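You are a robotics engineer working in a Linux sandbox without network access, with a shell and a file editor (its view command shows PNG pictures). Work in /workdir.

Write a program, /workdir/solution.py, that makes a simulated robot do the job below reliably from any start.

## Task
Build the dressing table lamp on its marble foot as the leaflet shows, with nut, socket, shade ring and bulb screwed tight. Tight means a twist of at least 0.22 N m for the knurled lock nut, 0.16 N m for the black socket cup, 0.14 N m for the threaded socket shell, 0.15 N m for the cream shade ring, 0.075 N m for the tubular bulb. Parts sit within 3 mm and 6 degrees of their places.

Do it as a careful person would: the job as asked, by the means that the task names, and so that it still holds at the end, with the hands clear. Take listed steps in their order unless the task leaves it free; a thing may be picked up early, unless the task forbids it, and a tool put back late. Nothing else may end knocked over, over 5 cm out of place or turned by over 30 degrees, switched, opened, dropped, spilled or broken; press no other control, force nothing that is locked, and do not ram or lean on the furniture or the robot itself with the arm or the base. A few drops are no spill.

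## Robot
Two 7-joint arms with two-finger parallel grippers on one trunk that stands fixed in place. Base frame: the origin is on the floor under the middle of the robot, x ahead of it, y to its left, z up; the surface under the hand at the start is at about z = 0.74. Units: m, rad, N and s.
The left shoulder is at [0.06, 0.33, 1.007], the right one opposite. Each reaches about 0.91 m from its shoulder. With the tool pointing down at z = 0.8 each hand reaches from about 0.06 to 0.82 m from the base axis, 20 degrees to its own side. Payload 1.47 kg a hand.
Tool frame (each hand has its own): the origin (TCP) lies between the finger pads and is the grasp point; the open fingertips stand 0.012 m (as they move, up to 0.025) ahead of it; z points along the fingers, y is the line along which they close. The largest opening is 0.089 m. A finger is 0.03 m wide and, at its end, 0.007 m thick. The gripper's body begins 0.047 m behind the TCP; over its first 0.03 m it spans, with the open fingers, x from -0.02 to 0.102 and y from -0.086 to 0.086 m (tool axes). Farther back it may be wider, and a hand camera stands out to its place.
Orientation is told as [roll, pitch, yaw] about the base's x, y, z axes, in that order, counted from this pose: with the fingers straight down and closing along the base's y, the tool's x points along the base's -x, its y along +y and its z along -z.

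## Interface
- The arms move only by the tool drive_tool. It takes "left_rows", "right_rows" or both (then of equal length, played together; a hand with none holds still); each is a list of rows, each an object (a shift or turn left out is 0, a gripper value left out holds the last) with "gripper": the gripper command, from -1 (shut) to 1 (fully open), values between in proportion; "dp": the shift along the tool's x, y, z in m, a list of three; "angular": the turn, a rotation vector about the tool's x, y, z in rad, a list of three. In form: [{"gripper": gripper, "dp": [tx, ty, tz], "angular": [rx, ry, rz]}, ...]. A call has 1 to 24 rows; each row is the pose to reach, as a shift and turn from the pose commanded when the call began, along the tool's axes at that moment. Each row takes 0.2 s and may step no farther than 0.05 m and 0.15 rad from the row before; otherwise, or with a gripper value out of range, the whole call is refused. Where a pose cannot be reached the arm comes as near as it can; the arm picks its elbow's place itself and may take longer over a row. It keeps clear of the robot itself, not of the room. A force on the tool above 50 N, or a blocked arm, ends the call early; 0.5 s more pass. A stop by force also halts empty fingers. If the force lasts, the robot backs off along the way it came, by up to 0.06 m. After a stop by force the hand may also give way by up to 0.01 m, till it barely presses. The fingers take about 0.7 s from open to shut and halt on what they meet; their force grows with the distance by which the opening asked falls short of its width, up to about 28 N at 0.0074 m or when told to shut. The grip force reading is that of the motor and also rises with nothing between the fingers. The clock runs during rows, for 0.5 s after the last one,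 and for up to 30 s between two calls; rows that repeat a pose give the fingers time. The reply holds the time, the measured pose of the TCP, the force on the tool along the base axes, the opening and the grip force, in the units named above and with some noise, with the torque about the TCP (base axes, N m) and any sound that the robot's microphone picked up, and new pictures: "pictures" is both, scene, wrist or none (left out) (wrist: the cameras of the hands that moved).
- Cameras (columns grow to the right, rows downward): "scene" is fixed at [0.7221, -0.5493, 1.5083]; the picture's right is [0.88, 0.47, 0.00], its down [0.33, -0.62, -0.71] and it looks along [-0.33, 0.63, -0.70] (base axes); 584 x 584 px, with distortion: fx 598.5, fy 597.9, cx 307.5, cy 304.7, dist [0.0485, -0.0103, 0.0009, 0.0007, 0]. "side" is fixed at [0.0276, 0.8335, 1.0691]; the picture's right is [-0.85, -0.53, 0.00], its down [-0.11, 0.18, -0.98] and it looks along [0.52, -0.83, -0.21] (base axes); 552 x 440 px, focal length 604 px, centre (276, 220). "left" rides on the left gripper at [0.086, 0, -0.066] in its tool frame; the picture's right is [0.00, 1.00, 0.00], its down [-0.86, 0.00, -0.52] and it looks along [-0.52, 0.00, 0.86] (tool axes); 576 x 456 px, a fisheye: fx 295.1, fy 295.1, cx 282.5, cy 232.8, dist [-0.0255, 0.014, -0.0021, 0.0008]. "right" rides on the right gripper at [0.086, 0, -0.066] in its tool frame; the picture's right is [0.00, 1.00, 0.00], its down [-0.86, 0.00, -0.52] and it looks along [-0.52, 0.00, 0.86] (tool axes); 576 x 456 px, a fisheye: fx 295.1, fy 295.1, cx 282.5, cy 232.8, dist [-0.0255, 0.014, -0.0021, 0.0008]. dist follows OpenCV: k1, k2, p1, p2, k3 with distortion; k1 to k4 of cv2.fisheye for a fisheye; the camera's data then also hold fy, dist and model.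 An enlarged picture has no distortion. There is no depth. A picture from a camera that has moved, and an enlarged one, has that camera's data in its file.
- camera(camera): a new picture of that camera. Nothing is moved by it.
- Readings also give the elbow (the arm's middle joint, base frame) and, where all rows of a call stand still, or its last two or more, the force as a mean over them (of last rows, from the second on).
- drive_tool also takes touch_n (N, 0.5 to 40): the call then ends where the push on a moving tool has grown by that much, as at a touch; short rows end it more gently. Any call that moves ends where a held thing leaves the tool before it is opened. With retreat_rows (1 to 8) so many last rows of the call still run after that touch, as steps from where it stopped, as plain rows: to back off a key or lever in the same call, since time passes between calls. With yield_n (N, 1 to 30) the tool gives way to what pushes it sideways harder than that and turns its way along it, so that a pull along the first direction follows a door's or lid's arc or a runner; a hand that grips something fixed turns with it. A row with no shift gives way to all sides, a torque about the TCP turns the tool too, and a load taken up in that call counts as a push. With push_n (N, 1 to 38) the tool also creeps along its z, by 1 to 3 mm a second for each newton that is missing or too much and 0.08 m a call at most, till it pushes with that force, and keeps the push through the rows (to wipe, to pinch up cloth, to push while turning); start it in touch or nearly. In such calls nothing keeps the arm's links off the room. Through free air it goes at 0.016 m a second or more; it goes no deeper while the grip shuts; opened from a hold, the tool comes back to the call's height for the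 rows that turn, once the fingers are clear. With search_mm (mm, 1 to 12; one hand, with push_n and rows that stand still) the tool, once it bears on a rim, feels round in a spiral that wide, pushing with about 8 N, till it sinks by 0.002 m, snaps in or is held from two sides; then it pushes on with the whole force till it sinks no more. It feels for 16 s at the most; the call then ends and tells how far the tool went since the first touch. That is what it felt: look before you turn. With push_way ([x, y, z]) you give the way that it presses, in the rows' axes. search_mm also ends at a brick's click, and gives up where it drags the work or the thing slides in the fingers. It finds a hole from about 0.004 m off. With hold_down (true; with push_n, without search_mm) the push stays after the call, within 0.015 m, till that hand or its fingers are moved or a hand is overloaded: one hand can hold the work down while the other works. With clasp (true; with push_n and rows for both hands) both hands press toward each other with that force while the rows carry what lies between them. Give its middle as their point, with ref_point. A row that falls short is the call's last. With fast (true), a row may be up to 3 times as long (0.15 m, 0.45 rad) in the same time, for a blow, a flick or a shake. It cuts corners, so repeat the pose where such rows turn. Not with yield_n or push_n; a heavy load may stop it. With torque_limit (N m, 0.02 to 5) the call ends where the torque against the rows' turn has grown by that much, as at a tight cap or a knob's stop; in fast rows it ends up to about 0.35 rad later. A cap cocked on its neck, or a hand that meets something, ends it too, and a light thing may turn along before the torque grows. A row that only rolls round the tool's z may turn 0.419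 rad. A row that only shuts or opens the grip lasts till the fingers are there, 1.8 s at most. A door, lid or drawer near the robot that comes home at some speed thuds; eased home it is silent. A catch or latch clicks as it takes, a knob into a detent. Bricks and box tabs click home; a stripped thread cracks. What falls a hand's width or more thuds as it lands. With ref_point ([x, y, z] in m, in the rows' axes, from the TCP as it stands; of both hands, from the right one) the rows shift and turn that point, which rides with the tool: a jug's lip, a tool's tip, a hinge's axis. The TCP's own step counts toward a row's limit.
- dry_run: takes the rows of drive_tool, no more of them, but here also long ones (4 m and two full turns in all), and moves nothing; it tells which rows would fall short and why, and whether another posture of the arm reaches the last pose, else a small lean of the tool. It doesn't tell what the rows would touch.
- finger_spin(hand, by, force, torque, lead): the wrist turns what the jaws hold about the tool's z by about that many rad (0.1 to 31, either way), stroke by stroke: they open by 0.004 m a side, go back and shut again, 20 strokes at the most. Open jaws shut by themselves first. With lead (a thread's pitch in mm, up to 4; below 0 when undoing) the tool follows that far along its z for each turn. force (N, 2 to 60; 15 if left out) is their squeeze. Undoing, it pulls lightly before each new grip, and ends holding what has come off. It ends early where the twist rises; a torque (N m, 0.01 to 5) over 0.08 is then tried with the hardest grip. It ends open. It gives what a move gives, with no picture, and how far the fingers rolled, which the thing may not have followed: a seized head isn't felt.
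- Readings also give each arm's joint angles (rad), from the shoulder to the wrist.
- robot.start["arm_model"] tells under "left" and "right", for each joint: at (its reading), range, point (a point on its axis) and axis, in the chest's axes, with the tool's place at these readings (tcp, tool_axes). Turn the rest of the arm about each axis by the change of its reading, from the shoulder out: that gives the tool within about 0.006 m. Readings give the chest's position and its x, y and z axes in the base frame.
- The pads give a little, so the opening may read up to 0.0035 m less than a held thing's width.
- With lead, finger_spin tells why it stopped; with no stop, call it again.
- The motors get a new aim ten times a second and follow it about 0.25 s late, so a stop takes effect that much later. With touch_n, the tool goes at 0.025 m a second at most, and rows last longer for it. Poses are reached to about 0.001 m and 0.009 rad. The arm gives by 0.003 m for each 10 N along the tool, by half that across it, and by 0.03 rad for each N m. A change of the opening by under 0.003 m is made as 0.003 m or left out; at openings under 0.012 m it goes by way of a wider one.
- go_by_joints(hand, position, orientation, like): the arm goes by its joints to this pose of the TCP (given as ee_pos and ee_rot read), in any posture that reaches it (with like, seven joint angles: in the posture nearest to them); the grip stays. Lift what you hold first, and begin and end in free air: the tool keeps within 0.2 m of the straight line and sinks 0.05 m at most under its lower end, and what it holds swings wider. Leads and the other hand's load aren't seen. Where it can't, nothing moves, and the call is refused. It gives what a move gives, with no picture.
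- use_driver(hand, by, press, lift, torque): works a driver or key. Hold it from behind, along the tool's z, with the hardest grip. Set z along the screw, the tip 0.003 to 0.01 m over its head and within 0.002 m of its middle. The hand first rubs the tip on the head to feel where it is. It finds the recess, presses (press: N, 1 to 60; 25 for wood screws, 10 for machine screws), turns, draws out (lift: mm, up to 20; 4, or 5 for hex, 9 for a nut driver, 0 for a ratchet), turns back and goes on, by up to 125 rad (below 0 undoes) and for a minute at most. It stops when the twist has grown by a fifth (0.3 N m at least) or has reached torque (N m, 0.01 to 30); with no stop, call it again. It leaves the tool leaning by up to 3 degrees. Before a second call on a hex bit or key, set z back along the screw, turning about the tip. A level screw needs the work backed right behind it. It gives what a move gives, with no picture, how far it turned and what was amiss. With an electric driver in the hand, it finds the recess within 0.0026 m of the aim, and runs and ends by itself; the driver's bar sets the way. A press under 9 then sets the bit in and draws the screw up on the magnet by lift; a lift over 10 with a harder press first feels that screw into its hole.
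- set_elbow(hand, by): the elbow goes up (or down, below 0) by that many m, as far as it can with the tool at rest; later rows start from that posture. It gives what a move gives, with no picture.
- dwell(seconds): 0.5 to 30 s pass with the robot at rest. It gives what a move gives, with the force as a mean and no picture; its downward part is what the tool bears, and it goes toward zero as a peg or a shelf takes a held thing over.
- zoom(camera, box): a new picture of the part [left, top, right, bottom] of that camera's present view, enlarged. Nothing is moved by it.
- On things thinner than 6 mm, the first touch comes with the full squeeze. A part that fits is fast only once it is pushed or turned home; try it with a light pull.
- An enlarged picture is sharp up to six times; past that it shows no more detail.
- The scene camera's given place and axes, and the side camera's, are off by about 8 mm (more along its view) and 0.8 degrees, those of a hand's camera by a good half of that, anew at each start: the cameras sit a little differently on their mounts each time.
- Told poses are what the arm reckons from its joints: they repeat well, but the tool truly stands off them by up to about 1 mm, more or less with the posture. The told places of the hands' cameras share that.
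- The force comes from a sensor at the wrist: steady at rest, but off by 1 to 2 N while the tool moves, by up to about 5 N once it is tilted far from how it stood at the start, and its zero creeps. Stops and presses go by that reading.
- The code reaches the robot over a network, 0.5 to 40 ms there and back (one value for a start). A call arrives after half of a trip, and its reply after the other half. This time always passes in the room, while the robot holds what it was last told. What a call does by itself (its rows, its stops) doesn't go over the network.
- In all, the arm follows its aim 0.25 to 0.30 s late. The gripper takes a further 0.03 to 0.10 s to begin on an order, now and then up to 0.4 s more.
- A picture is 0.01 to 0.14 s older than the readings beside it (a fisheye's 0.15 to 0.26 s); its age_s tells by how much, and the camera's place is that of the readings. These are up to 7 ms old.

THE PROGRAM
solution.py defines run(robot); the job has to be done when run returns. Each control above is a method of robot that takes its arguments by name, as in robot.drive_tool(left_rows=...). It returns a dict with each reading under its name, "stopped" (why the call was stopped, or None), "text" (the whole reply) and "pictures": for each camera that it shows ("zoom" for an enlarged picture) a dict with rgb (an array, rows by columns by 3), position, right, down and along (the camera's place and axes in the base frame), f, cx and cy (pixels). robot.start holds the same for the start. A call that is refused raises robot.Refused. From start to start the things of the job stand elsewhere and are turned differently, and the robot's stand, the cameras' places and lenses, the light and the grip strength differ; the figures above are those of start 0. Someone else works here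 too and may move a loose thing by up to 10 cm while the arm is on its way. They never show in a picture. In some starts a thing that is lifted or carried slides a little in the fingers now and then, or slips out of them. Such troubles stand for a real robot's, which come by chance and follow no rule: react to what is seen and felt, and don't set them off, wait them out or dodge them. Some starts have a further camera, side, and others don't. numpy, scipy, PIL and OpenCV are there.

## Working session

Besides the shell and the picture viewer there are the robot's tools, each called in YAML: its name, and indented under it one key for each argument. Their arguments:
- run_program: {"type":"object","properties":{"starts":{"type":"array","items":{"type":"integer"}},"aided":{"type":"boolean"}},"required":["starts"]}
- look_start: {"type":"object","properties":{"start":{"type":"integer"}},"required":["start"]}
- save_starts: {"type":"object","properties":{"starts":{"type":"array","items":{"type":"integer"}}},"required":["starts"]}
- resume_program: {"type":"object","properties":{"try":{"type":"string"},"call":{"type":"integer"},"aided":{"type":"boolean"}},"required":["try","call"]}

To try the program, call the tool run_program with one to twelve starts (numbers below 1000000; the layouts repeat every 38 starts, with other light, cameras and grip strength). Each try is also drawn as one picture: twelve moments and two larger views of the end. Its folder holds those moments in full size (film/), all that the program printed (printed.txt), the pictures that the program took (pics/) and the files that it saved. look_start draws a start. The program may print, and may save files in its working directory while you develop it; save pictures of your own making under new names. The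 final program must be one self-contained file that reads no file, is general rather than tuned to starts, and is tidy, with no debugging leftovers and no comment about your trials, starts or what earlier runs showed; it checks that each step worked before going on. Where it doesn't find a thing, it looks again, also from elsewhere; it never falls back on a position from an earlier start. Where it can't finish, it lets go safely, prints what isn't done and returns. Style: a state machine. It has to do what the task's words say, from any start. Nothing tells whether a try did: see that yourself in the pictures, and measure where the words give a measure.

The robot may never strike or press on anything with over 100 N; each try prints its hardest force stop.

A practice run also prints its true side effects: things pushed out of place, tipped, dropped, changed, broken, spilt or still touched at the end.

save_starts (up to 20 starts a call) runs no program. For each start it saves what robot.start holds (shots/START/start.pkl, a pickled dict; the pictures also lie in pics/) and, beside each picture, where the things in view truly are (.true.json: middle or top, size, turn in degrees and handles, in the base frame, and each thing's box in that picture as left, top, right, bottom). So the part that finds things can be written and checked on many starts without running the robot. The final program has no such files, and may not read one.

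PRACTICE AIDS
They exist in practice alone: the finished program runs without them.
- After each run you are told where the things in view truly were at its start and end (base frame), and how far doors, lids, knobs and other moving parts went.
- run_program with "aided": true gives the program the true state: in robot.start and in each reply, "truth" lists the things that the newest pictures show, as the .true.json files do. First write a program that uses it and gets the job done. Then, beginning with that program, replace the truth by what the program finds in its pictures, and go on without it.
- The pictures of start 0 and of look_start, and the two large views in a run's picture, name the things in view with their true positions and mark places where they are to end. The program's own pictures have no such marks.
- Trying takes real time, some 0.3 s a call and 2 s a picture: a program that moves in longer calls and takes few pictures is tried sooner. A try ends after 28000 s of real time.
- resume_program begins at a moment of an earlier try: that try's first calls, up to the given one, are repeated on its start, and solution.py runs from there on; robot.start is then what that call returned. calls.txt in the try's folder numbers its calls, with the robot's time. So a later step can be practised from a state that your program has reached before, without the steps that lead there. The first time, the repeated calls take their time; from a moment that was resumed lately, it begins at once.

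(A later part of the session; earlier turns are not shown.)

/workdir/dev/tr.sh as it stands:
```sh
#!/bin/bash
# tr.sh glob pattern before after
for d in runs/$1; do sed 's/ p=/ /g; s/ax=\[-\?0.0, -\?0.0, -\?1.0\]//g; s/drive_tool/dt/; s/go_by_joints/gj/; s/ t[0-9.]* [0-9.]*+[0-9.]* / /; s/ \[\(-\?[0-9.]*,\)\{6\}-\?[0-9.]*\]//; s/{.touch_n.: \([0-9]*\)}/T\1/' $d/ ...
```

run_program:
  starts: [28,32,36,37,7,20,33,1,5,22,24,14]
  aided: true

```text
start 28: the program ran to its end; ended at 1674 s after 784 calls; force stops 0; side effects: none; picture: runs/023_start28/film.png
truly, at the start (base frame, m): brass plinth middle [0.343, 0.105, 0.755], turned -90.0 degrees; teal ceramic ball middle [0.566, 0.006, 0.767], turned -143.0 degrees; brass spacer middle [0.294, -0.136, 0.754], turned -83.0 degrees; walnut drum middle [0.496, 0.104, 0.758], turned -148.0 degrees; brass spacer middle [0.296, 0.051, 0.754], turned 111.0 degrees; pink ceramic bead middle [0.404, 0.029, 0.76], turned -156.0 degrees; porcelain core middle [0.573, -0.262, 0.769], turned -83.0 degrees; brass gallery dish middle [0.314, -0.341, 0.754], turned 145.0 degrees; amber glass chimney middle [0.653, -0.173, 0.764], turned 91.0 degrees; brass crown middle [0.602, -0.083, 0.76], turned 87.0 degrees; knurled lock nut middle [0.325, -0.029, 0.754], turned -148.0 degrees; black socket cup middle [0.275, -0.238, 0.752], turned 113.0 degrees; threaded socket shell middle [0.609, -0.344, 0.758], turned -133.0 degrees; cream shade ring middle [0.426, -0.355, 0.758], turned 32.0 degrees; tubular bulb middle [0.326, -0.44, 0.783], turned -27.0 degrees; marble lamp foot middle [0.443, -0.135, 0.825], turned -90.0 degrees
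truly, at the end (base frame, m): brass plinth middle [0.443, -0.136, 0.781], turned -31.0 degrees; teal ceramic ball middle [0.443, -0.135, 0.805], turned -143.0 degrees; brass spacer middle [0.444, -0.135, 0.856], turned -84.0 degrees; walnut drum middle [0.444, -0.135, 0.842], turned -150.0 degrees; brass spacer middle [0.443, -0.135, 0.828], turned 109.0 degrees; pink ceramic bead middle [0.443, -0.135, 0.872], turned -157.0 degrees; porcelain core middle [0.443, -0.135, 0.925], turned -67.0 degrees; brass gallery dish middle [0.443, -0.135, 0.928], turned -150.0 degrees; amber glass chimney middle [0.443, -0.134, 0.968], turned -58.0 degrees; brass crown middle [0.443, -0.134, 1.018], turned -75.0 degrees; knurled lock nut middle [0.443, -0.135, 0.888], turned -164.0 degrees; black socket cup middle [0.443, -0.135, 0.906], turned 118.0 degrees; threaded socket shell middle [0.443, -0.135, 0.931], turned -1.0 degrees; cream shade ring middle [0.443, -0.135, 0.935], turned -154.0 degrees; tubular bulb middle [0.443, -0.135, 0.964], turned -36.0 degrees
Trouble: the lock nut has slipped out of the fingers.
Trouble: the socket shell has slipped out of the fingers.
Trouble: the gallery dish has slipped out of the fingers.
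Trouble: the lamp is not where it was.
Trouble: the brass crown has slipped out of the fingers.
Trouble: the brass crown has slipped out of the fingers.
The lamp is built.

start 32: the program ran to its end; ended at 1536 s after 700 calls; force stops 0; side effects: none; picture: runs/023_start32/film.png
truly, at the start (base frame, m): brass plinth middle [0.356, 0.218, 0.755], turned -81.0 degrees; teal ceramic ball middle [0.522, 0.104, 0.767], turned -77.0 degrees; brass spacer middle [0.275, 0.054, 0.754], turned 179.0 degrees; walnut drum middle [0.49, 0.185, 0.758], turned -169.0 degrees; brass spacer middle [0.557, 0.191, 0.745], turned -105.0 degrees; pink ceramic bead middle [0.254, 0.175, 0.76], turned -89.0 degrees; porcelain core middle [0.224, 0.108, 0.76], turned 141.0 degrees; brass gallery dish middle [0.433, -0.195, 0.754], turned 135.0 degrees; amber glass chimney middle [0.54, -0.115, 0.791], turned 135.0 degrees; brass crown middle [0.551, -0.03, 0.761], turned -8.0 degrees; knurled lock nut middle [0.291, 0.099, 0.754], turned 147.0 degrees; black socket cup middle [0.323, -0.148, 0.761], turned 136.0 degrees; threaded socket shell middle [0.379, -0.272, 0.767], turned 135.0 degrees; cream shade ring middle [0.471, -0.361, 0.754], turned 7.0 degrees; tubular bulb middle [0.331, -0.207, 0.783], turned -141.0 degrees; marble lamp foot middle [0.393, -0.035, 0.825], turned -90.0 degrees
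truly, at the end (base frame, m): brass plinth middle [0.393, -0.035, 0.781], turned -45.0 degrees; teal ceramic ball middle [0.393, -0.035, 0.805], turned -78.0 degrees; brass spacer middle [0.394, -0.035, 0.856], turned 179.0 degrees; walnut drum middle [0.393, -0.035, 0.842], turned -99.0 degrees; brass spacer middle [0.393, -0.035, 0.828], turned -31.0 degrees; pink ceramic bead middle [0.394, -0.035, 0.872], turned -13.0 degrees; porcelain core middle [0.393, -0.035, 0.925], turned 131.0 degrees; brass gallery dish middle [0.392, -0.035, 0.928], turned 144.0 degrees; amber glass chimney middle [0.393, -0.035, 0.968], turned 135.0 degrees; brass crown middle [0.393, -0.036, 1.018], turned 120.0 degrees; knurled lock nut middle [0.393, -0.035, 0.888], turned -142.0 degrees; black socket cup middle [0.393, -0.035, 0.906], turned 136.0 degrees; threaded socket shell middle [0.393, -0.035, 0.931], turned 131.0 degrees; cream shade ring middle [0.393, -0.035, 0.935], turned -12.0 degrees; tubular bulb middle [0.393, -0.035, 0.964], turned -139.0 degrees; yellow t-shirt middle [0.55, -0.578, 0.775], its own corners (two of the hem, then the upper outer ends) [[0.524, -0.536, 0.741], [0.561, -0.575, 0.741], [0.523, -0.691, 0.741], [0.514, -0.608, 0.741]], the middle of its top edge [0.529, -0.61, 0.798], 16% lying open
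Trouble: the brass plinth has slipped out of the fingers.
Trouble: the brass spacer has slipped out of the fingers.
Trouble: the walnut drum is not where it was.
Trouble: the pink bead has slipped out of the fingers.
Trouble: the lock nut has slipped out of the fingers.
Trouble: it turns too hard, or the strokes slip, at about 0.25 N m.
Trouble: the lock nut is not to be seen in its place.
Trouble: the gallery dish has slipped out of the fingers.
Trouble: the shade ring has not caught its thread.
Trouble: the brass crown has slipped out of the fingers.
The lamp is built.

start 36: the program ran to its end; ended at 1888 s after 949 calls; force stops 0; side effects: none; picture: runs/023_start36/film.png
truly, at the start (base frame, m): brass plinth middle [0.393, 0.105, 0.755], turned -90.0 degrees; teal ceramic ball middle [0.356, -0.023, 0.767], turned 28.0 degrees; brass spacer middle [0.424, 0.053, 0.754], turned -55.0 degrees; walnut drum middle [0.573, 0.105, 0.758], turned -90.0 degrees; brass spacer middle [0.649, 0.073, 0.751], turned 129.0 degrees; pink ceramic bead middle [0.642, -0.069, 0.76], turned -29.0 degrees; porcelain core middle [0.331, -0.126, 0.76], turned 150.0 degrees; brass gallery dish middle [0.444, -0.365, 0.754], turned -9.0 degrees; amber glass chimney middle [0.623, -0.234, 0.791], turned -122.0 degrees; brass crown middle [0.551, -0.009, 0.763], turned -6.0 degrees; knurled lock nut middle [0.647, -0.121, 0.752], turned -177.0 degrees; black socket cup middle [0.347, -0.204, 0.761], turned 154.0 degrees; threaded socket shell middle [0.628, -0.465, 0.762], turned -68.0 degrees; cream shade ring middle [0.629, -0.391, 0.758], turned 70.0 degrees; tubular bulb middle [0.542, -0.462, 0.774], turned -151.0 degrees; marble lamp foot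 middle [0.493, -0.135, 0.825], turned -90.0 degrees
truly, at the end (base frame, m): brass plinth middle [0.493, -0.135, 0.781], turned 87.0 degrees; teal ceramic ball middle [0.494, -0.135, 0.805], turned 27.0 degrees; brass spacer middle [0.493, -0.135, 0.856], turned -56.0 degrees; walnut drum middle [0.493, -0.135, 0.842], turned -80.0 degrees; brass spacer middle [0.493, -0.135, 0.828], turned 179.0 degrees; pink ceramic bead middle [0.493, -0.135, 0.872], turned -30.0 degrees; porcelain core middle [0.493, -0.135, 0.925], turned 149.0 degrees; brass gallery dish middle [0.493, -0.135, 0.928], turned 164.0 degrees; amber glass chimney middle [0.494, -0.136, 0.968], turned -123.0 degrees; brass crown middle [0.551, -0.009, 0.763], turned -6.0 degrees; knurled lock nut middle [0.493, -0.135, 0.888], turned -125.0 degrees; black socket cup middle [0.493, -0.135, 0.906], turned 153.0 degrees; threaded socket shell middle [0.493, -0.135, 0.931], turned 164.0 degrees; cream shade ring middle [0.493, -0.135, 0.935], turned 95.0 degrees; tubular bulb middle [0.493, -0.135, 0.964], turned -99.0 degrees
Trouble: the brass plinth has slipped out of the fingers.
Trouble: stopped in row 5 (left hand): the held thing left the tool; the commanded pose is now the measured one.
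Trouble: the brass plinth has slipped out of the fingers.
Trouble: the teal ball has slipped out of the fingers.
Trouble: the walnut drum has slid in the fingers.
Trouble: the lock nut has slipped out of the fingers.
Trouble: the lock nut has slipped out of the fingers.
Trouble: the lock nut has slipped out of the fingers.
Trouble: the lock nut is hard to come by.
Trouble: the porcelain core has slipped out of the fingers.
Trouble: the lamp is not where it was.
Trouble: the bulb has not caught its thread.
Trouble: the hand met something on its way down to the brass crown.
Trouble: the hand met something on its way down to the brass crown.
Trouble: the hand met something on its way down to the brass crown.
Trouble: the hand met something on its way down to the brass crown.
Trouble: the hand met something on its way down to the brass crown.
Trouble: the brass crown is hard to come by.
Trouble: the brass crown is not where it was.
Trouble: the hand met something on its way down to the brass crown.
Trouble: the hand met something on its way down to the brass crown.
Trouble: the hand met something on its way down to the brass crown.
Trouble: the hand met something on its way down to the brass crown.
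Trouble: the brass crown is hard to come by.
Trouble: the hand met something on its way down to the brass crown.
Not done: brass crown

start 37: the program ran to its end; ended at 686 s after 434 calls; force stops 0; side effects: none; picture: runs/023_start37/film.png
truly, at the start (base frame, m): brass plinth middle [0.349, 0.093, 0.755], turned -179.0 degrees; teal ceramic ball middle [0.629, 0.066, 0.767], turned 70.0 degrees; brass spacer middle [0.612, 0.002, 0.754], turned -77.0 degrees; walnut drum middle [0.557, 0.176, 0.758], turned 54.0 degrees; brass spacer middle [0.656, 0.176, 0.745], turned -54.0 degrees; pink ceramic bead middle [0.369, 0.029, 0.76], turned 129.0 degrees; porcelain core middle [0.446, -0.205, 0.769], turned 75.0 degrees; brass gallery dish middle [0.637, -0.333, 0.754], turned -101.0 degrees; amber glass chimney middle [0.71, -0.165, 0.764], turned -91.0 degrees; brass crown middle [0.608, -0.055, 0.763], turned -90.0 degrees; knurled lock nut middle [0.5, 0.106, 0.754], turned 119.0 degrees; black socket cup middle [0.325, 0.158, 0.752], turned -70.0 degrees; threaded socket shell middle [0.534, -0.388, 0.767], turned 10.0 degrees; cream shade ring middle [0.372, -0.266, 0.758], turned 41.0 degrees; tubular bulb middle [0.415, -0.38, 0.783], turned -18.0 degrees; marble lamp foot middle [0.493, -0.085, 0.825], turned -90.0 degrees
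truly, at the end (base frame, m): brass plinth middle [0.493, -0.085, 0.781], turned -119.0 degrees; teal ceramic ball middle [0.493, -0.085, 0.805], turned 113.0 degrees; brass spacer middle [0.493, -0.086, 0.828], turned -64.0 degrees; walnut drum middle [0.494, -0.085, 0.842], turned 120.0 degrees; brass spacer middle [0.662, 0.179, 0.745], turned -74.0 degrees; pink ceramic bead middle [0.369, 0.029, 0.76], turned 129.0 degrees; porcelain core middle [0.446, -0.205, 0.769], turned 75.0 degrees; brass gallery dish middle [0.637, -0.333, 0.754], turned -101.0 degrees; amber glass chimney middle [0.71, -0.165, 0.764], turned -91.0 degrees; brass crown middle [0.608, -0.055, 0.763], turned -90.0 degrees; knurled lock nut middle [0.5, 0.106, 0.754], turned 119.0 degrees; black socket cup middle [0.325, 0.158, 0.752], turned -70.0 degrees; threaded socket shell middle [0.534, -0.388, 0.767], turned 10.0 degrees; cream shade ring middle [0.372, -0.266, 0.758], turned 41.0 degrees; tubular bulb middle [0.415, -0.38, 0.783], turned -18.0 degrees
Trouble: the teal ball has slipped out of the fingers.
Trouble: the brass spacer has slipped out of the fingers.
Trouble: the walnut drum has slipped out of the fingers.
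Trouble: the brass spacer has slipped out of the fingers.
Trouble: the fingers missed the brass spacer.
Trouble: the brass spacer is hard to come by.
Trouble: the brass spacer is not where it was.
Trouble: the fingers missed the brass spacer.
Trouble: the fingers missed the brass spacer.
Trouble: the brass spacer is hard to come by.
Trouble: there is no way to take the brass spacer.
Trouble: there is no way to take the brass spacer.
Trouble: the fingers missed the brass spacer.
Trouble: the brass spacer is hard to come by.
Trouble: there is no way to take the brass spacer.
Trouble: there is no way to take the brass spacer.
Not done: brass spacer, pink bead, lock nut, socket cup, porcelain core, socket shell, gallery dish, shade ring, bulb, glass chimney, brass crown

start 7: the program ran to its end; ended at 1468 s after 639 calls; force stops 0; side effects: none; picture: runs/023_start7/film.png
truly, at the start (base frame, m): brass plinth middle [0.298, 0.138, 0.755], turned -134.0 degrees; teal ceramic ball middle [0.61, 0.17, 0.763], turned -9.0 degrees; brass spacer middle [0.597, -0.072, 0.752], turned -122.0 degrees; walnut drum middle [0.531, 0.162, 0.758], turned 125.0 degrees; brass spacer middle [0.47, 0.158, 0.754], turned -7.0 degrees; pink ceramic bead middle [0.421, 0.095, 0.76], turned -13.0 degrees; porcelain core middle [0.315, -0.14, 0.769], turned -52.0 degrees; brass gallery dish middle [0.311, -0.396, 0.754], turned 36.0 degrees; amber glass chimney middle [0.586, -0.234, 0.791], turned -66.0 degrees; brass crown middle [0.611, 0.076, 0.758], turned -42.0 degrees; knurled lock nut middle [0.297, 0.037, 0.754], turned 48.0 degrees; black socket cup middle [0.509, -0.202, 0.761], turned 73.0 degrees; threaded socket shell middle [0.603, -0.414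, 0.758], turned 102.0 degrees; cream shade ring middle [0.345, -0.238, 0.758], turned -17.0 degrees; tubular bulb middle [0.511, -0.265, 0.783], turned -113.0 degrees; marble lamp foot middle [0.443, -0.085, 0.825], turned -90.0 degrees
truly, at the end (base frame, m): brass plinth middle [0.443, -0.086, 0.781], turned -135.0 degrees; teal ceramic ball middle [0.444, -0.085, 0.805], turned 91.0 degrees; brass spacer middle [0.443, -0.085, 0.856], turned -71.0 degrees; walnut drum middle [0.443, -0.086, 0.842], turned 125.0 degrees; brass spacer middle [0.443, -0.085, 0.828], turned -7.0 degrees; pink ceramic bead middle [0.443, -0.085, 0.872], turned -13.0 degrees; porcelain core middle [0.443, -0.085, 0.925], turned -80.0 degrees; brass gallery dish middle [0.443, -0.085, 0.928], turned 80.0 degrees; amber glass chimney middle [0.442, -0.085, 0.968], turned -66.0 degrees; brass crown middle [0.443, -0.085, 1.018], turned 116.0 degrees; knurled lock nut middle [0.443, -0.085, 0.888], turned 29.0 degrees; black socket cup middle [0.443, -0.085, 0.906], turned -76.0 degrees; threaded socket shell middle [0.443, -0.085, 0.931], turned 100.0 degrees; cream shade ring middle [0.443, -0.085, 0.935], turned -33.0 degrees; tubular bulb middle [0.443, -0.085, 0.964], turned -115.0 degrees
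Trouble: the teal ball has slipped out of the fingers.
Trouble: the lamp is not where it was.
Trouble: the socket cup has slid in the fingers.
Trouble: the gallery dish has slipped out of the fingers.
Trouble: the brass crown has slipped out of the fingers.
The lamp is built.

start 20: the program ran to its end; ended at 1631 s after 783 calls; force stops 0; side effects: none; picture: runs/023_start20/film.png
truly, at the start (base frame, m): brass plinth middle [0.286, 0.212, 0.753], turned -55.0 degrees; teal ceramic ball middle [0.283, 0.31, 0.764], turned 61.0 degrees; brass spacer middle [0.378, 0.299, 0.754], turned -1.0 degrees; walnut drum middle [0.568, 0.099, 0.758], turned -94.0 degrees; brass spacer middle [0.461, 0.329, 0.754], turned -55.0 degrees; pink ceramic bead middle [0.398, 0.187, 0.76], turned 1.0 degrees; porcelain core middle [0.31, -0.058, 0.769], turned 41.0 degrees; brass gallery dish middle [0.403, -0.166, 0.754], turned 158.0 degrees; amber glass chimney middle [0.645, -0.08, 0.763], turned 71.0 degrees; brass crown middle [0.6, 0.277, 0.761], turned 71.0 degrees; knurled lock nut middle [0.606, 0.155, 0.749], turned 82.0 degrees; black socket cup middle [0.466, -0.048, 0.761], turned -174.0 degrees; threaded socket shell middle [0.54, -0.149, 0.767], turned 9.0 degrees; cream shade ring middle [0.319, -0.306, 0.749], turned -86.0 degrees; tubular bulb middle [0.556, -0.208, 0.783], turned 5.0 degrees; marble lamp foot middle [0.443, 0.065, 0.825], turned -90.0 degrees
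truly, at the end (base frame, m): brass plinth middle [0.444, 0.065, 0.781], turned -132.0 degrees; teal ceramic ball middle [0.443, 0.064, 0.805], turned -137.0 degrees; brass spacer middle [0.444, 0.064, 0.856], turned -8.0 degrees; walnut drum middle [0.443, 0.064, 0.842], turned -31.0 degrees; brass spacer middle [0.443, 0.065, 0.828], turned -63.0 degrees; pink ceramic bead middle [0.444, 0.064, 0.872], turned -7.0 degrees; porcelain core middle [0.443, 0.065, 0.925], turned -6.0 degrees; brass gallery dish middle [0.444, 0.065, 0.928], turned 154.0 degrees; amber glass chimney middle [0.444, 0.064, 0.968], turned 20.0 degrees; brass crown middle [0.444, 0.064, 1.018], turned 36.0 degrees; knurled lock nut middle [0.443, 0.065, 0.888], turned 112.0 degrees; black socket cup middle [0.443, 0.065, 0.906], turned 179.0 degrees; threaded socket shell middle [0.443, 0.065, 0.931], turned 9.0 degrees; cream shade ring middle [0.443, 0.065, 0.935], turned -20.0 degrees; tubular bulb middle [0.443, 0.065, 0.964], turned 0.0 degrees; yellow t-shirt middle [0.6, -0.478, 0.775], its own corners (two of the hem, then the upper outer ends) [[0.573, -0.436, 0.741], [0.61, -0.476, 0.741], [0.573, -0.591, 0.741], [0.564, -0.508, 0.741]], the middle of its top edge [0.579, -0.51, 0.798], 16% lying open
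Trouble: the brass plinth has slipped out of the fingers.
Trouble: the walnut drum has slipped out of the fingers.
Trouble: the jaws are shut, and hold nothing.
Trouble: the lamp is not where it was.
Trouble: the lock nut is not in sight.
Trouble: the porcelain core has slipped out of the fingers.
Trouble: the shade ring has slipped out of the fingers.
Trouble: the brass crown has slipped out of the fingers.
The lamp is built.

start 33: the program ran to its end; ended at 1563 s after 721 calls; force stops 0; side effects: none; picture: runs/023_start33/film.png
truly, at the start (base frame, m): brass plinth middle [0.398, 0.275, 0.755], turned 7.0 degrees; teal ceramic ball middle [0.615, 0.188, 0.767], turned 101.0 degrees; brass spacer middle [0.457, 0.303, 0.754], turned -173.0 degrees; walnut drum middle [0.585, 0.266, 0.758], turned 53.0 degrees; brass spacer middle [0.7, 0.136, 0.75], turned 132.0 degrees; pink ceramic bead middle [0.408, 0.188, 0.76], turned -82.0 degrees; porcelain core middle [0.374, 0.065, 0.76], turned 131.0 degrees; brass gallery dish middle [0.43, -0.228, 0.754], turned 175.0 degrees; amber glass chimney middle [0.746, -0.06, 0.764], turned -96.0 degrees; brass crown middle [0.704, 0.251, 0.76], turned 147.0 degrees; knurled lock nut middle [0.484, 0.21, 0.754], turned -33.0 degrees; black socket cup middle [0.604, -0.047, 0.761], turned 28.0 degrees; threaded socket shell middle [0.656, -0.132, 0.767], turned 2.0 degrees; cream shade ring middle [0.446, -0.092, 0.758], turned 26.0 degrees; tubular bulb middle [0.599, -0.115, 0.783], turned -148.0 degrees; marble lamp foot middle [0.543, 0.065, 0.825], turned -90.0 degrees
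truly, at the end (base frame, m): brass plinth middle [0.542, 0.064, 0.781], turned 62.0 degrees; teal ceramic ball middle [0.542, 0.064, 0.805], turned 97.0 degrees; brass spacer middle [0.542, 0.064, 0.828], turned -177.0 degrees; walnut drum middle [0.542, 0.065, 0.842], turned 129.0 degrees; brass spacer middle [0.543, 0.065, 0.856], turned 172.0 degrees; pink ceramic bead middle [0.542, 0.064, 0.872], turned -152.0 degrees; porcelain core middle [0.542, 0.065, 0.925], turned 110.0 degrees; brass gallery dish middle [0.542, 0.065, 0.928], turned -98.0 degrees; amber glass chimney middle [0.543, 0.065, 0.968], turned -143.0 degrees; brass crown middle [0.544, 0.066, 1.018], turned 177.0 degrees; knurled lock nut middle [0.542, 0.065, 0.888], turned -62.0 degrees; black socket cup middle [0.542, 0.065, 0.906], turned 25.0 degrees; threaded socket shell middle [0.542, 0.065, 0.931], turned 163.0 degrees; cream shade ring middle [0.542, 0.065, 0.935], turned 19.0 degrees; tubular bulb middle [0.542, 0.065, 0.964], turned -17.0 degrees
Trouble: the walnut drum has slipped out of the fingers.
Trouble: the brass spacer has slipped out of the fingers.
Trouble: the socket shell has slipped out of the fingers.
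Trouble: there is no way to take the socket shell.
Trouble: the gallery dish has slipped out of the fingers.
Trouble: the bulb did not go down.
Trouble: the bulb did not go down.
Trouble: the brass crown has slipped out of the fingers.
The lamp is built.

start 1: the program ran to its end; ended at 1433 s after 611 calls; force stops 0; side effects: none; picture: runs/023_start1/film.png
truly, at the start (base frame, m): brass plinth middle [0.424, 0.084, 0.755], turned -4.0 degrees; teal ceramic ball middle [0.623, 0.015, 0.767], turned -90.0 degrees; brass spacer middle [0.531, -0.023, 0.754], turned 112.0 degrees; walnut drum middle [0.65, 0.082, 0.758], turned -172.0 degrees; brass spacer middle [0.704, 0.048, 0.749], turned 3.0 degrees; pink ceramic bead middle [0.557, 0.048, 0.76], turned 151.0 degrees; porcelain core middle [0.683, -0.192, 0.769], turned 12.0 degrees; brass gallery dish middle [0.46, -0.447, 0.753], turned 162.0 degrees; amber glass chimney middle [0.744, -0.27, 0.763], turned 76.0 degrees; brass crown middle [0.677, -0.061, 0.763], turned -135.0 degrees; knurled lock nut middle [0.425, 0.013, 0.754], turned -173.0 degrees; black socket cup middle [0.338, -0.262, 0.752], turned -31.0 degrees; threaded socket shell middle [0.553, -0.353, 0.767], turned -30.0 degrees; cream shade ring middle [0.695, -0.435, 0.756], turned 12.0 degrees; tubular bulb middle [0.479, -0.38, 0.783], turned -145.0 degrees; marble lamp foot middle [0.543, -0.135, 0.825], turned -90.0 degrees
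truly, at the end (base frame, m): brass plinth middle [0.543, -0.136, 0.781], turned 43.0 degrees; teal ceramic ball middle [0.543, -0.136, 0.805], turned -90.0 degrees; brass spacer middle [0.544, -0.135, 0.828], turned 112.0 degrees; walnut drum middle [0.543, -0.135, 0.842], turned -113.0 degrees; brass spacer middle [0.544, -0.135, 0.856], turned 59.0 degrees; pink ceramic bead middle [0.543, -0.135, 0.872], turned 150.0 degrees; porcelain core middle [0.543, -0.135, 0.925], turned -17.0 degrees; brass gallery dish middle [0.543, -0.135, 0.928], turned -169.0 degrees; amber glass chimney middle [0.543, -0.135, 0.968], turned 2.0 degrees; brass crown middle [0.543, -0.135, 1.018], turned -106.0 degrees; knurled lock nut middle [0.543, -0.135, 0.888], turned 168.0 degrees; black socket cup middle [0.543, -0.135, 0.906], turned -102.0 degrees; threaded socket shell middle [0.543, -0.135, 0.931], turned -26.0 degrees; cream shade ring middle [0.543, -0.135, 0.935], turned -101.0 degrees; tubular bulb middle [0.543, -0.135, 0.964], turned -151.0 degrees
Trouble: the gallery dish has slipped out of the fingers.
Trouble: the brass crown has slipped out of the fingers.
The lamp is built.

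start 5: the program ran to its end; ended at 1458 s after 631 calls; force stops 0; side effects: none; picture: runs/023_start5/film.png
truly, at the start (base frame, m): brass plinth middle [0.24, 0.249, 0.754], turned 4.0 degrees; teal ceramic ball middle [0.56, 0.145, 0.763], turned 48.0 degrees; brass spacer middle [0.267, 0.019, 0.754], turned 168.0 degrees; walnut drum middle [0.548, 0.015, 0.757], turned -107.0 degrees; brass spacer middle [0.552, 0.216, 0.75], turned 60.0 degrees; pink ceramic bead middle [0.335, 0.203, 0.76], turned 145.0 degrees; porcelain core middle [0.534, -0.135, 0.769], turned 46.0 degrees; brass gallery dish middle [0.31, -0.208, 0.754], turned -179.0 degrees; amber glass chimney middle [0.611, -0.079, 0.764], turned 82.0 degrees; brass crown middle [0.466, 0.169, 0.763], turned -169.0 degrees; knurled lock nut middle [0.278, 0.109, 0.754], turned 170.0 degrees; black socket cup middle [0.275, -0.081, 0.761], turned -111.0 degrees; threaded socket shell middle [0.429, -0.165, 0.767], turned 134.0 degrees; cream shade ring middle [0.555, -0.222, 0.755], turned 76.0 degrees; tubular bulb middle [0.557, -0.276, 0.774], turned 12.0 degrees; marble lamp foot middle [0.393, 0.015, 0.825], turned -90.0 degrees
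truly, at the end (base frame, m): brass plinth middle [0.393, 0.015, 0.781], turned -31.0 degrees; teal ceramic ball middle [0.393, 0.015, 0.805], turned 40.0 degrees; brass spacer middle [0.394, 0.015, 0.856], turned 168.0 degrees; walnut drum middle [0.394, 0.015, 0.842], turned 31.0 degrees; brass spacer middle [0.394, 0.014, 0.828], turned 52.0 degrees; pink ceramic bead middle [0.394, 0.015, 0.872], turned 144.0 degrees; porcelain core middle [0.393, 0.015, 0.925], turned 64.0 degrees; brass gallery dish middle [0.394, 0.015, 0.928], turned 177.0 degrees; amber glass chimney middle [0.394, 0.016, 0.968], turned 50.0 degrees; brass crown middle [0.393, 0.015, 1.018], turned -37.0 degrees; knurled lock nut middle [0.393, 0.015, 0.888], turned 149.0 degrees; black socket cup middle [0.393, 0.015, 0.906], turned -111.0 degrees; threaded socket shell middle [0.393, 0.015, 0.931], turned 126.0 degrees; cream shade ring middle [0.393, 0.015, 0.935], turned 90.0 degrees; tubular bulb middle [0.393, 0.015, 0.964], turned 8.0 degrees; yellow t-shirt middle [0.55, -0.528, 0.775], its own corners (two of the hem, then the upper outer ends) [[0.523, -0.486, 0.741], [0.56, -0.526, 0.741], [0.523, -0.641, 0.741], [0.514, -0.558, 0.741]], the middle of its top edge [0.529, -0.56, 0.798], 16% lying open
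Trouble: the right arm fell short.
Trouble: the teal ball has slipped out of the fingers.
Trouble: the walnut drum has slipped out of the fingers.
Trouble: the brass crown is not where it was.
Trouble: the brass crown has slipped out of the fingers.
The lamp is built.

start 22: the program ran to its end; ended at 1768 s after 826 calls; force stops 0; side effects: none; picture: runs/023_start22/film.png
truly, at the start (base frame, m): brass plinth middle [0.526, 0.267, 0.755], turned -6.0 degrees; teal ceramic ball middle [0.453, 0.167, 0.767], turned 76.0 degrees; brass spacer middle [0.528, 0.172, 0.754], turned 86.0 degrees; walnut drum middle [0.608, 0.229, 0.754], turned -65.0 degrees; brass spacer middle [0.289, 0.161, 0.752], turned 99.0 degrees; pink ceramic bead middle [0.586, 0.135, 0.76], turned 173.0 degrees; porcelain core middle [0.555, -0.01, 0.769], turned 155.0 degrees; brass gallery dish middle [0.342, -0.144, 0.754], turned 97.0 degrees; amber glass chimney middle [0.648, -0.1, 0.763], turned 92.0 degrees; brass crown middle [0.558, 0.045, 0.763], turned -90.0 degrees; knurled lock nut middle [0.289, 0.244, 0.752], turned 164.0 degrees; black socket cup middle [0.657, -0.017, 0.752], turned 90.0 degrees; threaded socket shell middle [0.478, -0.186, 0.767], turned -96.0 degrees; cream shade ring middle [0.585, -0.289, 0.757], turned -161.0 degrees; tubular bulb middle [0.497, -0.313, 0.774], turned 12.0 degrees; marble lamp foot middle [0.443, 0.015, 0.825], turned -90.0 degrees
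truly, at the end (base frame, m): brass plinth middle [0.442, 0.015, 0.781], turned -10.0 degrees; teal ceramic ball middle [0.442, 0.015, 0.805], turned 72.0 degrees; brass spacer middle [0.443, 0.016, 0.828], turned 155.0 degrees; walnut drum middle [0.443, 0.016, 0.842], turned 35.0 degrees; brass spacer middle [0.442, 0.016, 0.856], turned 37.0 degrees; pink ceramic bead middle [0.442, 0.015, 0.872], turned -124.0 degrees; porcelain core middle [0.443, 0.015, 0.925], turned 168.0 degrees; brass gallery dish middle [0.443, 0.015, 0.928], turned 91.0 degrees; amber glass chimney middle [0.444, 0.015, 0.968], turned 56.0 degrees; brass crown middle [0.444, 0.015, 1.018], turned -75.0 degrees; knurled lock nut middle [0.443, 0.015, 0.888], turned -76.0 degrees; black socket cup middle [0.443, 0.015, 0.906], turned -97.0 degrees; threaded socket shell middle [0.443, 0.015, 0.931], turned -89.0 degrees; cream shade ring middle [0.443, 0.015, 0.935], turned -57.0 degrees; tubular bulb middle [0.443, 0.015, 0.964], turned 35.0 degrees; yellow t-shirt middle [0.6, -0.528, 0.775], its own corners (two of the hem, then the upper outer ends) [[0.574, -0.486, 0.741], [0.611, -0.525, 0.741], [0.573, -0.641, 0.741], [0.564, -0.558, 0.741]], the middle of its top edge [0.579, -0.56, 0.798], 16% lying open
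Trouble: the brass spacer has slipped out of the fingers.
Trouble: the brass spacer has slipped out of the fingers.
Trouble: the pink bead has slipped out of the fingers.
Trouble: the lock nut has slipped out of the fingers.
Trouble: the lamp is not where it was.
Trouble: the bulb has slipped out of the fingers.
Trouble: there is no way to take the bulb.
Trouble: the glass chimney has slipped out of the fingers.
Trouble: the brass crown has slipped out of the fingers.
The lamp is built.

start 24: the program ran to its end; ended at 1473 s after 633 calls; force stops 0; side effects: none; picture: runs/023_start24/film.png
truly, at the start (base frame, m): brass plinth middle [0.421, 0.073, 0.755], turned 17.0 degrees; teal ceramic ball middle [0.625, -0.027, 0.767], turned 74.0 degrees; brass spacer middle [0.475, 0.108, 0.754], turned -77.0 degrees; walnut drum middle [0.593, 0.117, 0.758], turned -36.0 degrees; brass spacer middle [0.593, 0.048, 0.754], turned 150.0 degrees; pink ceramic bead middle [0.528, 0.074, 0.76], turned -90.0 degrees; porcelain core middle [0.3, -0.224, 0.751], turned 80.0 degrees; brass gallery dish middle [0.432, -0.372, 0.754], turned -3.0 degrees; amber glass chimney middle [0.716, -0.135, 0.764], turned 78.0 degrees; brass crown middle [0.608, -0.105, 0.763], turned -90.0 degrees; knurled lock nut middle [0.352, -0.074, 0.754], turned 104.0 degrees; black socket cup middle [0.533, -0.265, 0.761], turned -64.0 degrees; threaded socket shell middle [0.585, -0.348, 0.767], turned 61.0 degrees; cream shade ring middle [0.655, -0.296, 0.755], turned 100.0 degrees; tubular bulb middle [0.631, -0.414, 0.783], turned 124.0 degrees; marble lamp foot middle [0.493, -0.135, 0.825], turned -90.0 degrees
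truly, at the end (base frame, m): brass plinth middle [0.493, -0.135, 0.781], turned 91.0 degrees; teal ceramic ball middle [0.493, -0.134, 0.805], turned 74.0 degrees; brass spacer middle [0.494, -0.135, 0.856], turned -67.0 degrees; walnut drum middle [0.494, -0.135, 0.842], turned -36.0 degrees; brass spacer middle [0.493, -0.134, 0.828], turned 164.0 degrees; pink ceramic bead middle [0.493, -0.135, 0.872], turned -90.0 degrees; porcelain core middle [0.493, -0.135, 0.925], turned -158.0 degrees; brass gallery dish middle [0.494, -0.135, 0.928], turned -17.0 degrees; amber glass chimney middle [0.494, -0.135, 0.968], turned 34.0 degrees; brass crown middle [0.494, -0.135, 1.018], turned -13.0 degrees; knurled lock nut middle [0.493, -0.135, 0.888], turned 85.0 degrees; black socket cup middle [0.493, -0.135, 0.906], turned -63.0 degrees; threaded socket shell middle [0.493, -0.135, 0.931], turned 62.0 degrees; cream shade ring middle [0.493, -0.135, 0.935], turned 135.0 degrees; tubular bulb middle [0.493, -0.135, 0.964], turned 116.0 degrees
Trouble: the brass spacer is not where it was.
Trouble: the shade ring has slipped out of the fingers.
Trouble: the glass chimney has slipped out of the fingers.
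Trouble: the brass crown has slipped out of the fingers.
The lamp is built.

start 14: the program ran to its end; ended at 1985 s after 978 calls; force stops 0; side effects: none; picture: runs/023_start14/film.png
truly, at the start (base frame, m): brass plinth middle [0.246, 0.061, 0.755], turned 1.0 degrees; teal ceramic ball middle [0.252, 0.13, 0.767], turned 168.0 degrees; brass spacer middle [0.443, 0.12, 0.754], turned -67.0 degrees; walnut drum middle [0.507, 0.129, 0.758], turned -9.0 degrees; brass spacer middle [0.503, 0.005, 0.754], turned 22.0 degrees; pink ceramic bead middle [0.351, 0.104, 0.76], turned -46.0 degrees; porcelain core middle [0.211, -0.095, 0.75], turned -84.0 degrees; brass gallery dish middle [0.571, -0.321, 0.745], turned -166.0 degrees; amber glass chimney middle [0.532, -0.143, 0.791], turned 89.0 degrees; brass crown middle [0.508, -0.055, 0.763], turned -90.0 degrees; knurled lock nut middle [0.413, 0.069, 0.754], turned -2.0 degrees; black socket cup middle [0.19, -0.148, 0.752], turned 113.0 degrees; threaded socket shell middle [0.263, -0.356, 0.767], turned 130.0 degrees; cream shade ring middle [0.41, -0.263, 0.758], turned 143.0 degrees; tubular bulb middle [0.271, -0.414, 0.774], turned -80.0 degrees; marble lamp foot middle [0.393, -0.085, 0.825], turned -90.0 degrees
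truly, at the end (base frame, m): brass plinth middle [0.393, -0.085, 0.781], turned -30.0 degrees; teal ceramic ball middle [0.392, -0.085, 0.805], turned 168.0 degrees; brass spacer middle [0.392, -0.085, 0.856], turned -67.0 degrees; walnut drum middle [0.393, -0.086, 0.842], turned 73.0 degrees; brass spacer middle [0.392, -0.085, 0.828], turned 21.0 degrees; pink ceramic bead middle [0.393, -0.086, 0.872], turned 29.0 degrees; porcelain core middle [0.393, -0.085, 0.925], turned -147.0 degrees; brass gallery dish middle [0.393, -0.085, 0.928], turned -95.0 degrees; amber glass chimney middle [0.393, -0.085, 0.968], turned 86.0 degrees; brass crown middle [0.393, -0.084, 1.018], turned -16.0 degrees; knurled lock nut middle [0.393, -0.085, 0.888], turned -12.0 degrees; black socket cup middle [0.393, -0.085, 0.906], turned 38.0 degrees; threaded socket shell middle [0.393, -0.085, 0.931], turned 169.0 degrees; cream shade ring middle [0.393, -0.085, 0.935], turned 132.0 degrees; tubular bulb middle [0.393, -0.085, 0.964], turned -85.0 degrees; yellow t-shirt middle [0.55, -0.628, 0.775], its own corners (two of the hem, then the upper outer ends) [[0.523, -0.586, 0.741], [0.56, -0.626, 0.741], [0.523, -0.741, 0.741], [0.514, -0.658, 0.741]], the middle of its top edge [0.529, -0.66, 0.798], 16% lying open
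Trouble: the walnut drum has slipped out of the fingers.
Trouble: the pink bead is not where it was.
Trouble: the porcelain core has slipped out of the fingers.
Trouble: the socket shell has slipped out of the fingers.
Trouble: the gallery dish has slipped out of the fingers.
Trouble: the bulb has slipped out of the fingers.
Trouble: there is no way to take the bulb.
Trouble: the bulb did not go down.
Trouble: the brass crown has slipped out of the fingers.
The lamp is built.
```

```bash
cd /workdir; dev/tr.sh '023_start36' 'hand met' 14 3 200 | head -42
```

```text
36: # ===== CHECK glass chimney troubles 0
36: 862 dt r  [0.4941,-0.1359,1.0517] [0.005,0.003,-2.524] [-0.2,-1.2,0.7] 0.0637  
36: # lamp chimney [493.9, -136.3, 968.5]  m=0.82 -> chimney [494.8, -136.5, 968.5]  m=0.78 ERR [0.8, -1.5, 0.5] tilt 0/0 yaw -123.0
36: # ===== CHOOSE brass crown troubles 0
36: # ===== APPROACH brass crown troubles 0
36: # grasp right [ 0.5518 -0.008   0.7889] [ 3.7592 -0.      0.    ] firm 6.0 open 30
36: 864 dt r  [0.4938,-0.136,1.0769] [0.005,0.003,-2.524] [-0.4,-0.8,0.8] 0.0637  
36: 865 gj r  [0.5519,-0.0078,1.0704] [-0.002,0.002,-2.527] [0.1,-1.1,0.4] 0.0637  
36: 866 dt r  [0.5519,-0.0078,1.0705] [-0.002,0.002,-2.527] [-0.1,-0.8,0.0] 0.0297  
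36: 867 dt r  [0.5513,-0.008,0.8204] [-0.002,0.002,-2.526] [-0.2,-1.2,0.4] 0.0297  
36: # examine crown [551.8, -8.0, 763.0]  m=0.79 -> crown [551.9, -10.2, 762.9]  m=0.85 ERR [0.9, -1.2, -0.1] tilt 0/0 yaw -6.0
36: # ===== PICK brass crown troubles 0
36: 869 dt r  [0.5519,-0.01,0.8205] [-0.002,0.002,-2.526] [0.0,-0.7,-0.1] 0.0297  
36: 870 dt r T6 [0.5551,-0.0085,0.7947] [0.0,0.012,-2.526] [0.2,-1.1,0.1] 0.0297  ['the right forearm leant on something, up to 13 N']
36: # !!!!! TROUBLE the hand met something on its way down to the brass crown
36: # ===== RECOVER brass crown troubles 1
36: 871 dt r  [0.5546,-0.0085,0.8217] [0.0,0.012,-2.526] [0.0,-1.4,0.2] 0.0297  ['the right forearm leant on something, up to 14 N']
36: # ===== CHOOSE brass crown troubles 1
36: # ===== APPROACH brass crown troubles 1
36: # grasp right [ 0.5519 -0.0102  0.7889] [ 3.2336 -0.      0.    ] firm 6.0 open 30
36: 872 dt r  [0.554,-0.0088,0.8716] [0.0,0.012,-2.526] [-0.5,-0.9,0.4] 0.0297  
36: 873 gj r  [0.5515,-0.0099,0.8952] [0.002,0.005,-3.047] [0.1,-1.0,0.2] 0.0297  
36: 874 dt r  [0.5521,-0.01,0.8203] [0.002,0.003,-3.045] [0.2,-0.6,0.5] 0.0297  
36: # examine crown [551.9, -10.2, 762.9]  m=0.85 -> crown [552.0, -10.6, 762.9]  m=0.83 ERR [1.0, -1.6, -0.1] tilt 0/0 yaw -6.0
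36: # ===== PICK brass crown troubles 1
36: 876 dt r  [0.5521,-0.01,0.8204] [0.002,0.003,-3.045] [0.2,-0.6,0.6] 0.0297  
36: 877 dt r T6 [0.5548,-0.0089,0.795] [-0.003,0.014,-3.044] [-0.6,-0.7,0.6] 0.0297  ['the right forearm leant on something, up to 14 N']
36: # !!!!! TROUBLE the hand met something on its way down to the brass crown
36: # ===== RECOVER brass crown troubles 2
36: 878 dt r  [0.5547,-0.0091,0.8225] [-0.004,0.009,-3.046] [-0.5,-1.1,0.4] 0.0297  ['the right forearm leant on something, up to 14 N']
36: # ===== CHOOSE brass crown troubles 2
36: # ===== APPROACH brass crown troubles 2
36: # grasp right [ 0.552  -0.0106  0.7888] [ 2.7136 -0.      0.    ] firm 6.0 open 30
36: 879 dt r  [0.5545,-0.0092,0.8726] [-0.004,0.009,-3.046] [0.1,-1.0,0.1] 0.0297  
36: 880 gj r  [0.5519,-0.0107,0.8954] [0.0,0.0,2.709] [-0.1,-0.8,0.7] 0.0297  
36: 881 dt r  [0.5518,-0.0107,0.8201] [0.0,0.0,2.71] [-0.6,-0.8,0.5] 0.0297  
36: # examine crown [552.0, -10.6, 762.9]  m=0.83 -> crown [551.5, -10.5, 762.9]  m=0.84 ERR [0.5, -1.5, -0.1] tilt 0/0 yaw -6.0
36: # ===== PICK brass crown troubles 2
36: 883 dt r  [0.5518,-0.0107,0.8202] [0.0,0.0,2.71] [-0.5,-0.8,0.3] 0.0297  
36: 884 dt r T6 [0.5545,-0.0085,0.7948] [-0.01,0.009,2.713] [-0.6,-1.3,0.4] 0.0297  ['the right forearm leant on something, up to 15 N']
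36: # !!!!! TROUBLE the hand met something on its way down to the brass crown
36: # ===== RECOVER brass crown troubles 3
```

```bash
cd /workdir; grep -n 'TROUBLE\|grasp\|examine\|found\|FAULT' runs/023_start37/log.txt | tail -52 | head -34 | cut -c1-230; dev/tr.sh '023_start37' 'fingers missed' 6 1 200 | head -18
```

```text
316:# grasp left [0.5579 0.177  0.7769] [ 5.2322 -0.      0.    ] firm 7.0 open 60
321:# examine drum p=[557.9, 177.0, 758.0] ax=[0.0, 0.0, 1.0] m=0.83 -> drum p=[558.5, 176.1, 758.0] ax=[0.0, 0.0, 1.0] m=0.78 ERR [1.5, 0.1, 0.0] tilt 0/0 yaw 54.0
327:# FAULT drop walnut drum
331:# !!!!! TROUBLE the walnut drum has slipped out of the fingers
362:# found drum p=[558.6, 177.4, 757.9] ax=[0.0, 0.0, 1.0] m=0.80 ERR [0.6, 0.4, -0.1] tilt 0/0 yaw 46.0
366:# grasp left [0.5586 0.1774 0.7769] [ 0.004 -0.     0.   ] firm 7.0 open 60
370:# examine drum p=[558.6, 177.4, 757.9] ax=[0.0, 0.0, 1.0] m=0.80 -> drum p=[559.2, 177.1, 758.0] ax=[0.0, 0.0, 1.0] m=0.73 ERR [1.2, 0.1, -0.0] tilt 0/0 yaw 46.0
397:# grasp left [0.6657 0.1793 0.7689] [ 0.2528 -0.      0.    ] firm 2.0 open 41
403:# examine spacer p=[657.0, 177.0, 745.0] ax=[0.0, 0.0, 1.0] m=0.68 -> spacer p=[657.2, 176.9, 745.0] ax=[0.0, 0.0, 1.0] m=0.78 ERR [1.2, 0.9, 0.0] tilt 0/0 yaw -54.0
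409:# FAULT drop brass spacer
413:# !!!!! TROUBLE the brass spacer has slipped out of the fingers
472:# found spacer p=[657.0, 177.9, 754.0] ax=[0.0, 0.0, 1.0] m=0.75 ERR [-4.0, 0.9, 9.0] tilt 0/0 yaw -75.0
476:# grasp left [0.657  0.1779 0.7753] [-0.002 -0.     0.   ] firm 4.4 open 41
481:# examine spacer p=[657.0, 177.9, 754.0] ax=[0.0, 0.0, 1.0] m=0.75 -> spacer p=[654.2, 177.6, 755.6] ax=[0.136, 0.029, 0.99] m=0.58 ERR [-6.8, 0.6, 10.6] tilt 8/0 yaw -75.0
484:# grasp left [0.6496 0.1766 0.776 ] [ 0.2109 -0.0593  0.    ] firm 5.6 open 41 down [0.7868 0.1978 0.7784] [ 2.9617 -0.25    0.    ]
489:# examine spacer p=[654.2, 177.6, 755.6] ax=[0.136, 0.029, 0.99] m=0.58 -> spacer p=[653.6, 175.7, 755.6] ax=[0.142, 0.021, 0.99] m=0.57 ERR [-7.4, -1.3, 10.6] tilt 8/0 yaw -75.0
494:# !!!!! TROUBLE the fingers missed the brass spacer
500:# grasp left [0.6556 0.1748 0.7771] [ 0.9315 -0.022   0.1016] firm 4.2 open 41 down [0.7807 0.199  0.7784] [ 2.9617 -0.25    0.    ]
505:# examine spacer p=[653.6, 175.7, 755.6] ax=[0.142, 0.021, 0.99] m=0.57 -> spacer p=[658.4, 173.2, 753.9] ax=[0.0, 0.0, 1.0] m=0.52 ERR [-2.6, -3.8, 8.9] tilt 0/0 yaw -75.0
508:# grasp left [0.6584 0.1732 0.7753] [ 0.934 -0.     0.   ] firm 4.4 open 41
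513:# examine spacer p=[658.4, 173.2, 753.9] ax=[0.0, 0.0, 1.0] m=0.52 -> spacer p=[656.8, 170.2, 755.6] ax=[0.052, 0.134, 0.99] m=0.53 ERR [-4.2, -6.8, 10.6] tilt 8/0 yaw -75.0
516:# !!!!! TROUBLE the brass spacer is hard to come by
521:# grasp left [0.6571 0.1653 0.7765] [ 1.4638 -0.0588  0.0371] firm 5.1 open 41 down [0.7867 0.1979 0.7789] [ 2.9617 -0.25    0.    ]
526:# examine spacer p=[656.8, 170.2, 755.6] ax=[0.052, 0.134, 0.99] m=0.53 -> spacer p=[662.1, 171.4, 754.0] ax=[0.0, 0.0, 1.0] m=0.48 ERR [1.1, -5.6, 9.0] tilt 0/0 yaw -75.0
529:# grasp left [0.6621 0.1714 0.7754] [ 1.463 -0.     0.   ] firm 4.4 open 41
532:# examine spacer p=[662.1, 171.4, 754.0] ax=[0.0, 0.0, 1.0] m=0.48 -> None ERR [1.1, -5.6, 9.0] tilt 0/0 yaw -75.0
533:# !!!!! TROUBLE the brass spacer is not where it was
544:# found spacer p=[659.4, 182.0, 754.0] ax=[0.0, 0.0, 1.0] m=0.70 ERR [-1.6, 5.0, 9.0] tilt 0/0 yaw -75.0
548:# grasp left [0.6594 0.182  0.7754] [ 5.1992 -0.      0.    ] firm 4.4 open 41
553:# examine spacer p=[659.4, 182.0, 754.0] ax=[0.0, 0.0, 1.0] m=0.70 -> spacer p=[658.8, 185.1, 755.7] ax=[-0.013, -0.142, 0.99] m=0.55 ERR [-2.2, 8.1, 10.7] tilt 8/0 yaw -75.0
556:# grasp left [0.6553 0.1891 0.7769] [ 5.1423 -0.0441  0.0715] firm 4.6 open 41 down [0.7866 0.2019 0.7794] [ 2.9671 -0.25    0.    ]
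559:# examine spacer p=[658.8, 185.1, 755.7] ax=[-0.013, -0.142, 0.99] m=0.55 -> spacer p=[659.0, 185.4, 755.6] ax=[-0.019, -0.128, 0.992] m=0.53 ERR [-2.0, 8.4, 10.6] tilt 7/0 yaw -75.0
564:# !!!!! TROUBLE the fingers missed the brass spacer
570:# grasp left [0.6597 0.1903 0.7759] [ 4.5669 -0.05    0.    ] firm 5.6 open 41 down [0.7868 0.2019 0.7784] [ 2.9671 -0.25    0.    ]
37: 346 dt l  [0.6494,0.1767,0.8062] [0.004,0.059,0.209] [0.2,0.4,0.0] 0.0412  
37: # examine spacer [654.2, 177.6, 755.6] ax=[0.136, 0.029, 0.99] m=0.58 -> spacer [653.6, 175.7, 755.6] ax=[0.142, 0.021, 0.99] m=0.57 ERR [-7.4, -1.3, 10.6] tilt 8/0 yaw -75.0
37: # ===== PICK brass spacer troubles 1
37: 348 dt l  [0.6489,0.175,0.8065] [0.012,0.061,0.21] [0.6,0.2,0.2] 0.0412  
37: 349 dt l T6 [0.6486,0.1748,0.7766] [0.012,0.061,0.21] [0.0,-0.4,0.1] 0.0412  
37: 350 dt l  [0.6486,0.1748,0.7765] [0.012,0.061,0.21] [0.0,-0.3,0.1] 0.0  
37: # !!!!! TROUBLE the fingers missed the brass spacer
37: # ===== RECOVER brass spacer troubles 2
37: --
37: 380 dt l  [0.6553,0.1889,0.8077] [0.07,0.046,-1.141] [0.1,-0.1,-0.2] 0.0407  
37: # examine spacer [658.8, 185.1, 755.7] ax=[-0.013, -0.142, 0.99] m=0.55 -> spacer [659.0, 185.4, 755.6] ax=[-0.019, -0.128, 0.992] m=0.53 ERR [-2.0, 8.4, 10.6] tilt 7/0 yaw -75.0
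37: # ===== PICK brass spacer troubles 4
37: 382 dt l  [0.6557,0.19,0.8076] [0.07,0.032,-1.141] [-0.4,-0.1,0.3] 0.0407  
37: 383 dt l T6 [0.6554,0.1892,0.7763] [0.07,0.032,-1.141] [0.2,0.0,0.0] 0.0407  
37: 384 dt l  [0.6553,0.1894,0.7771] [0.07,0.032,-1.141] [0.1,-0.1,-0.2] 0.0  
37: # !!!!! TROUBLE the fingers missed the brass spacer
37: # ===== RECOVER brass spacer troubles 5
37: --
```

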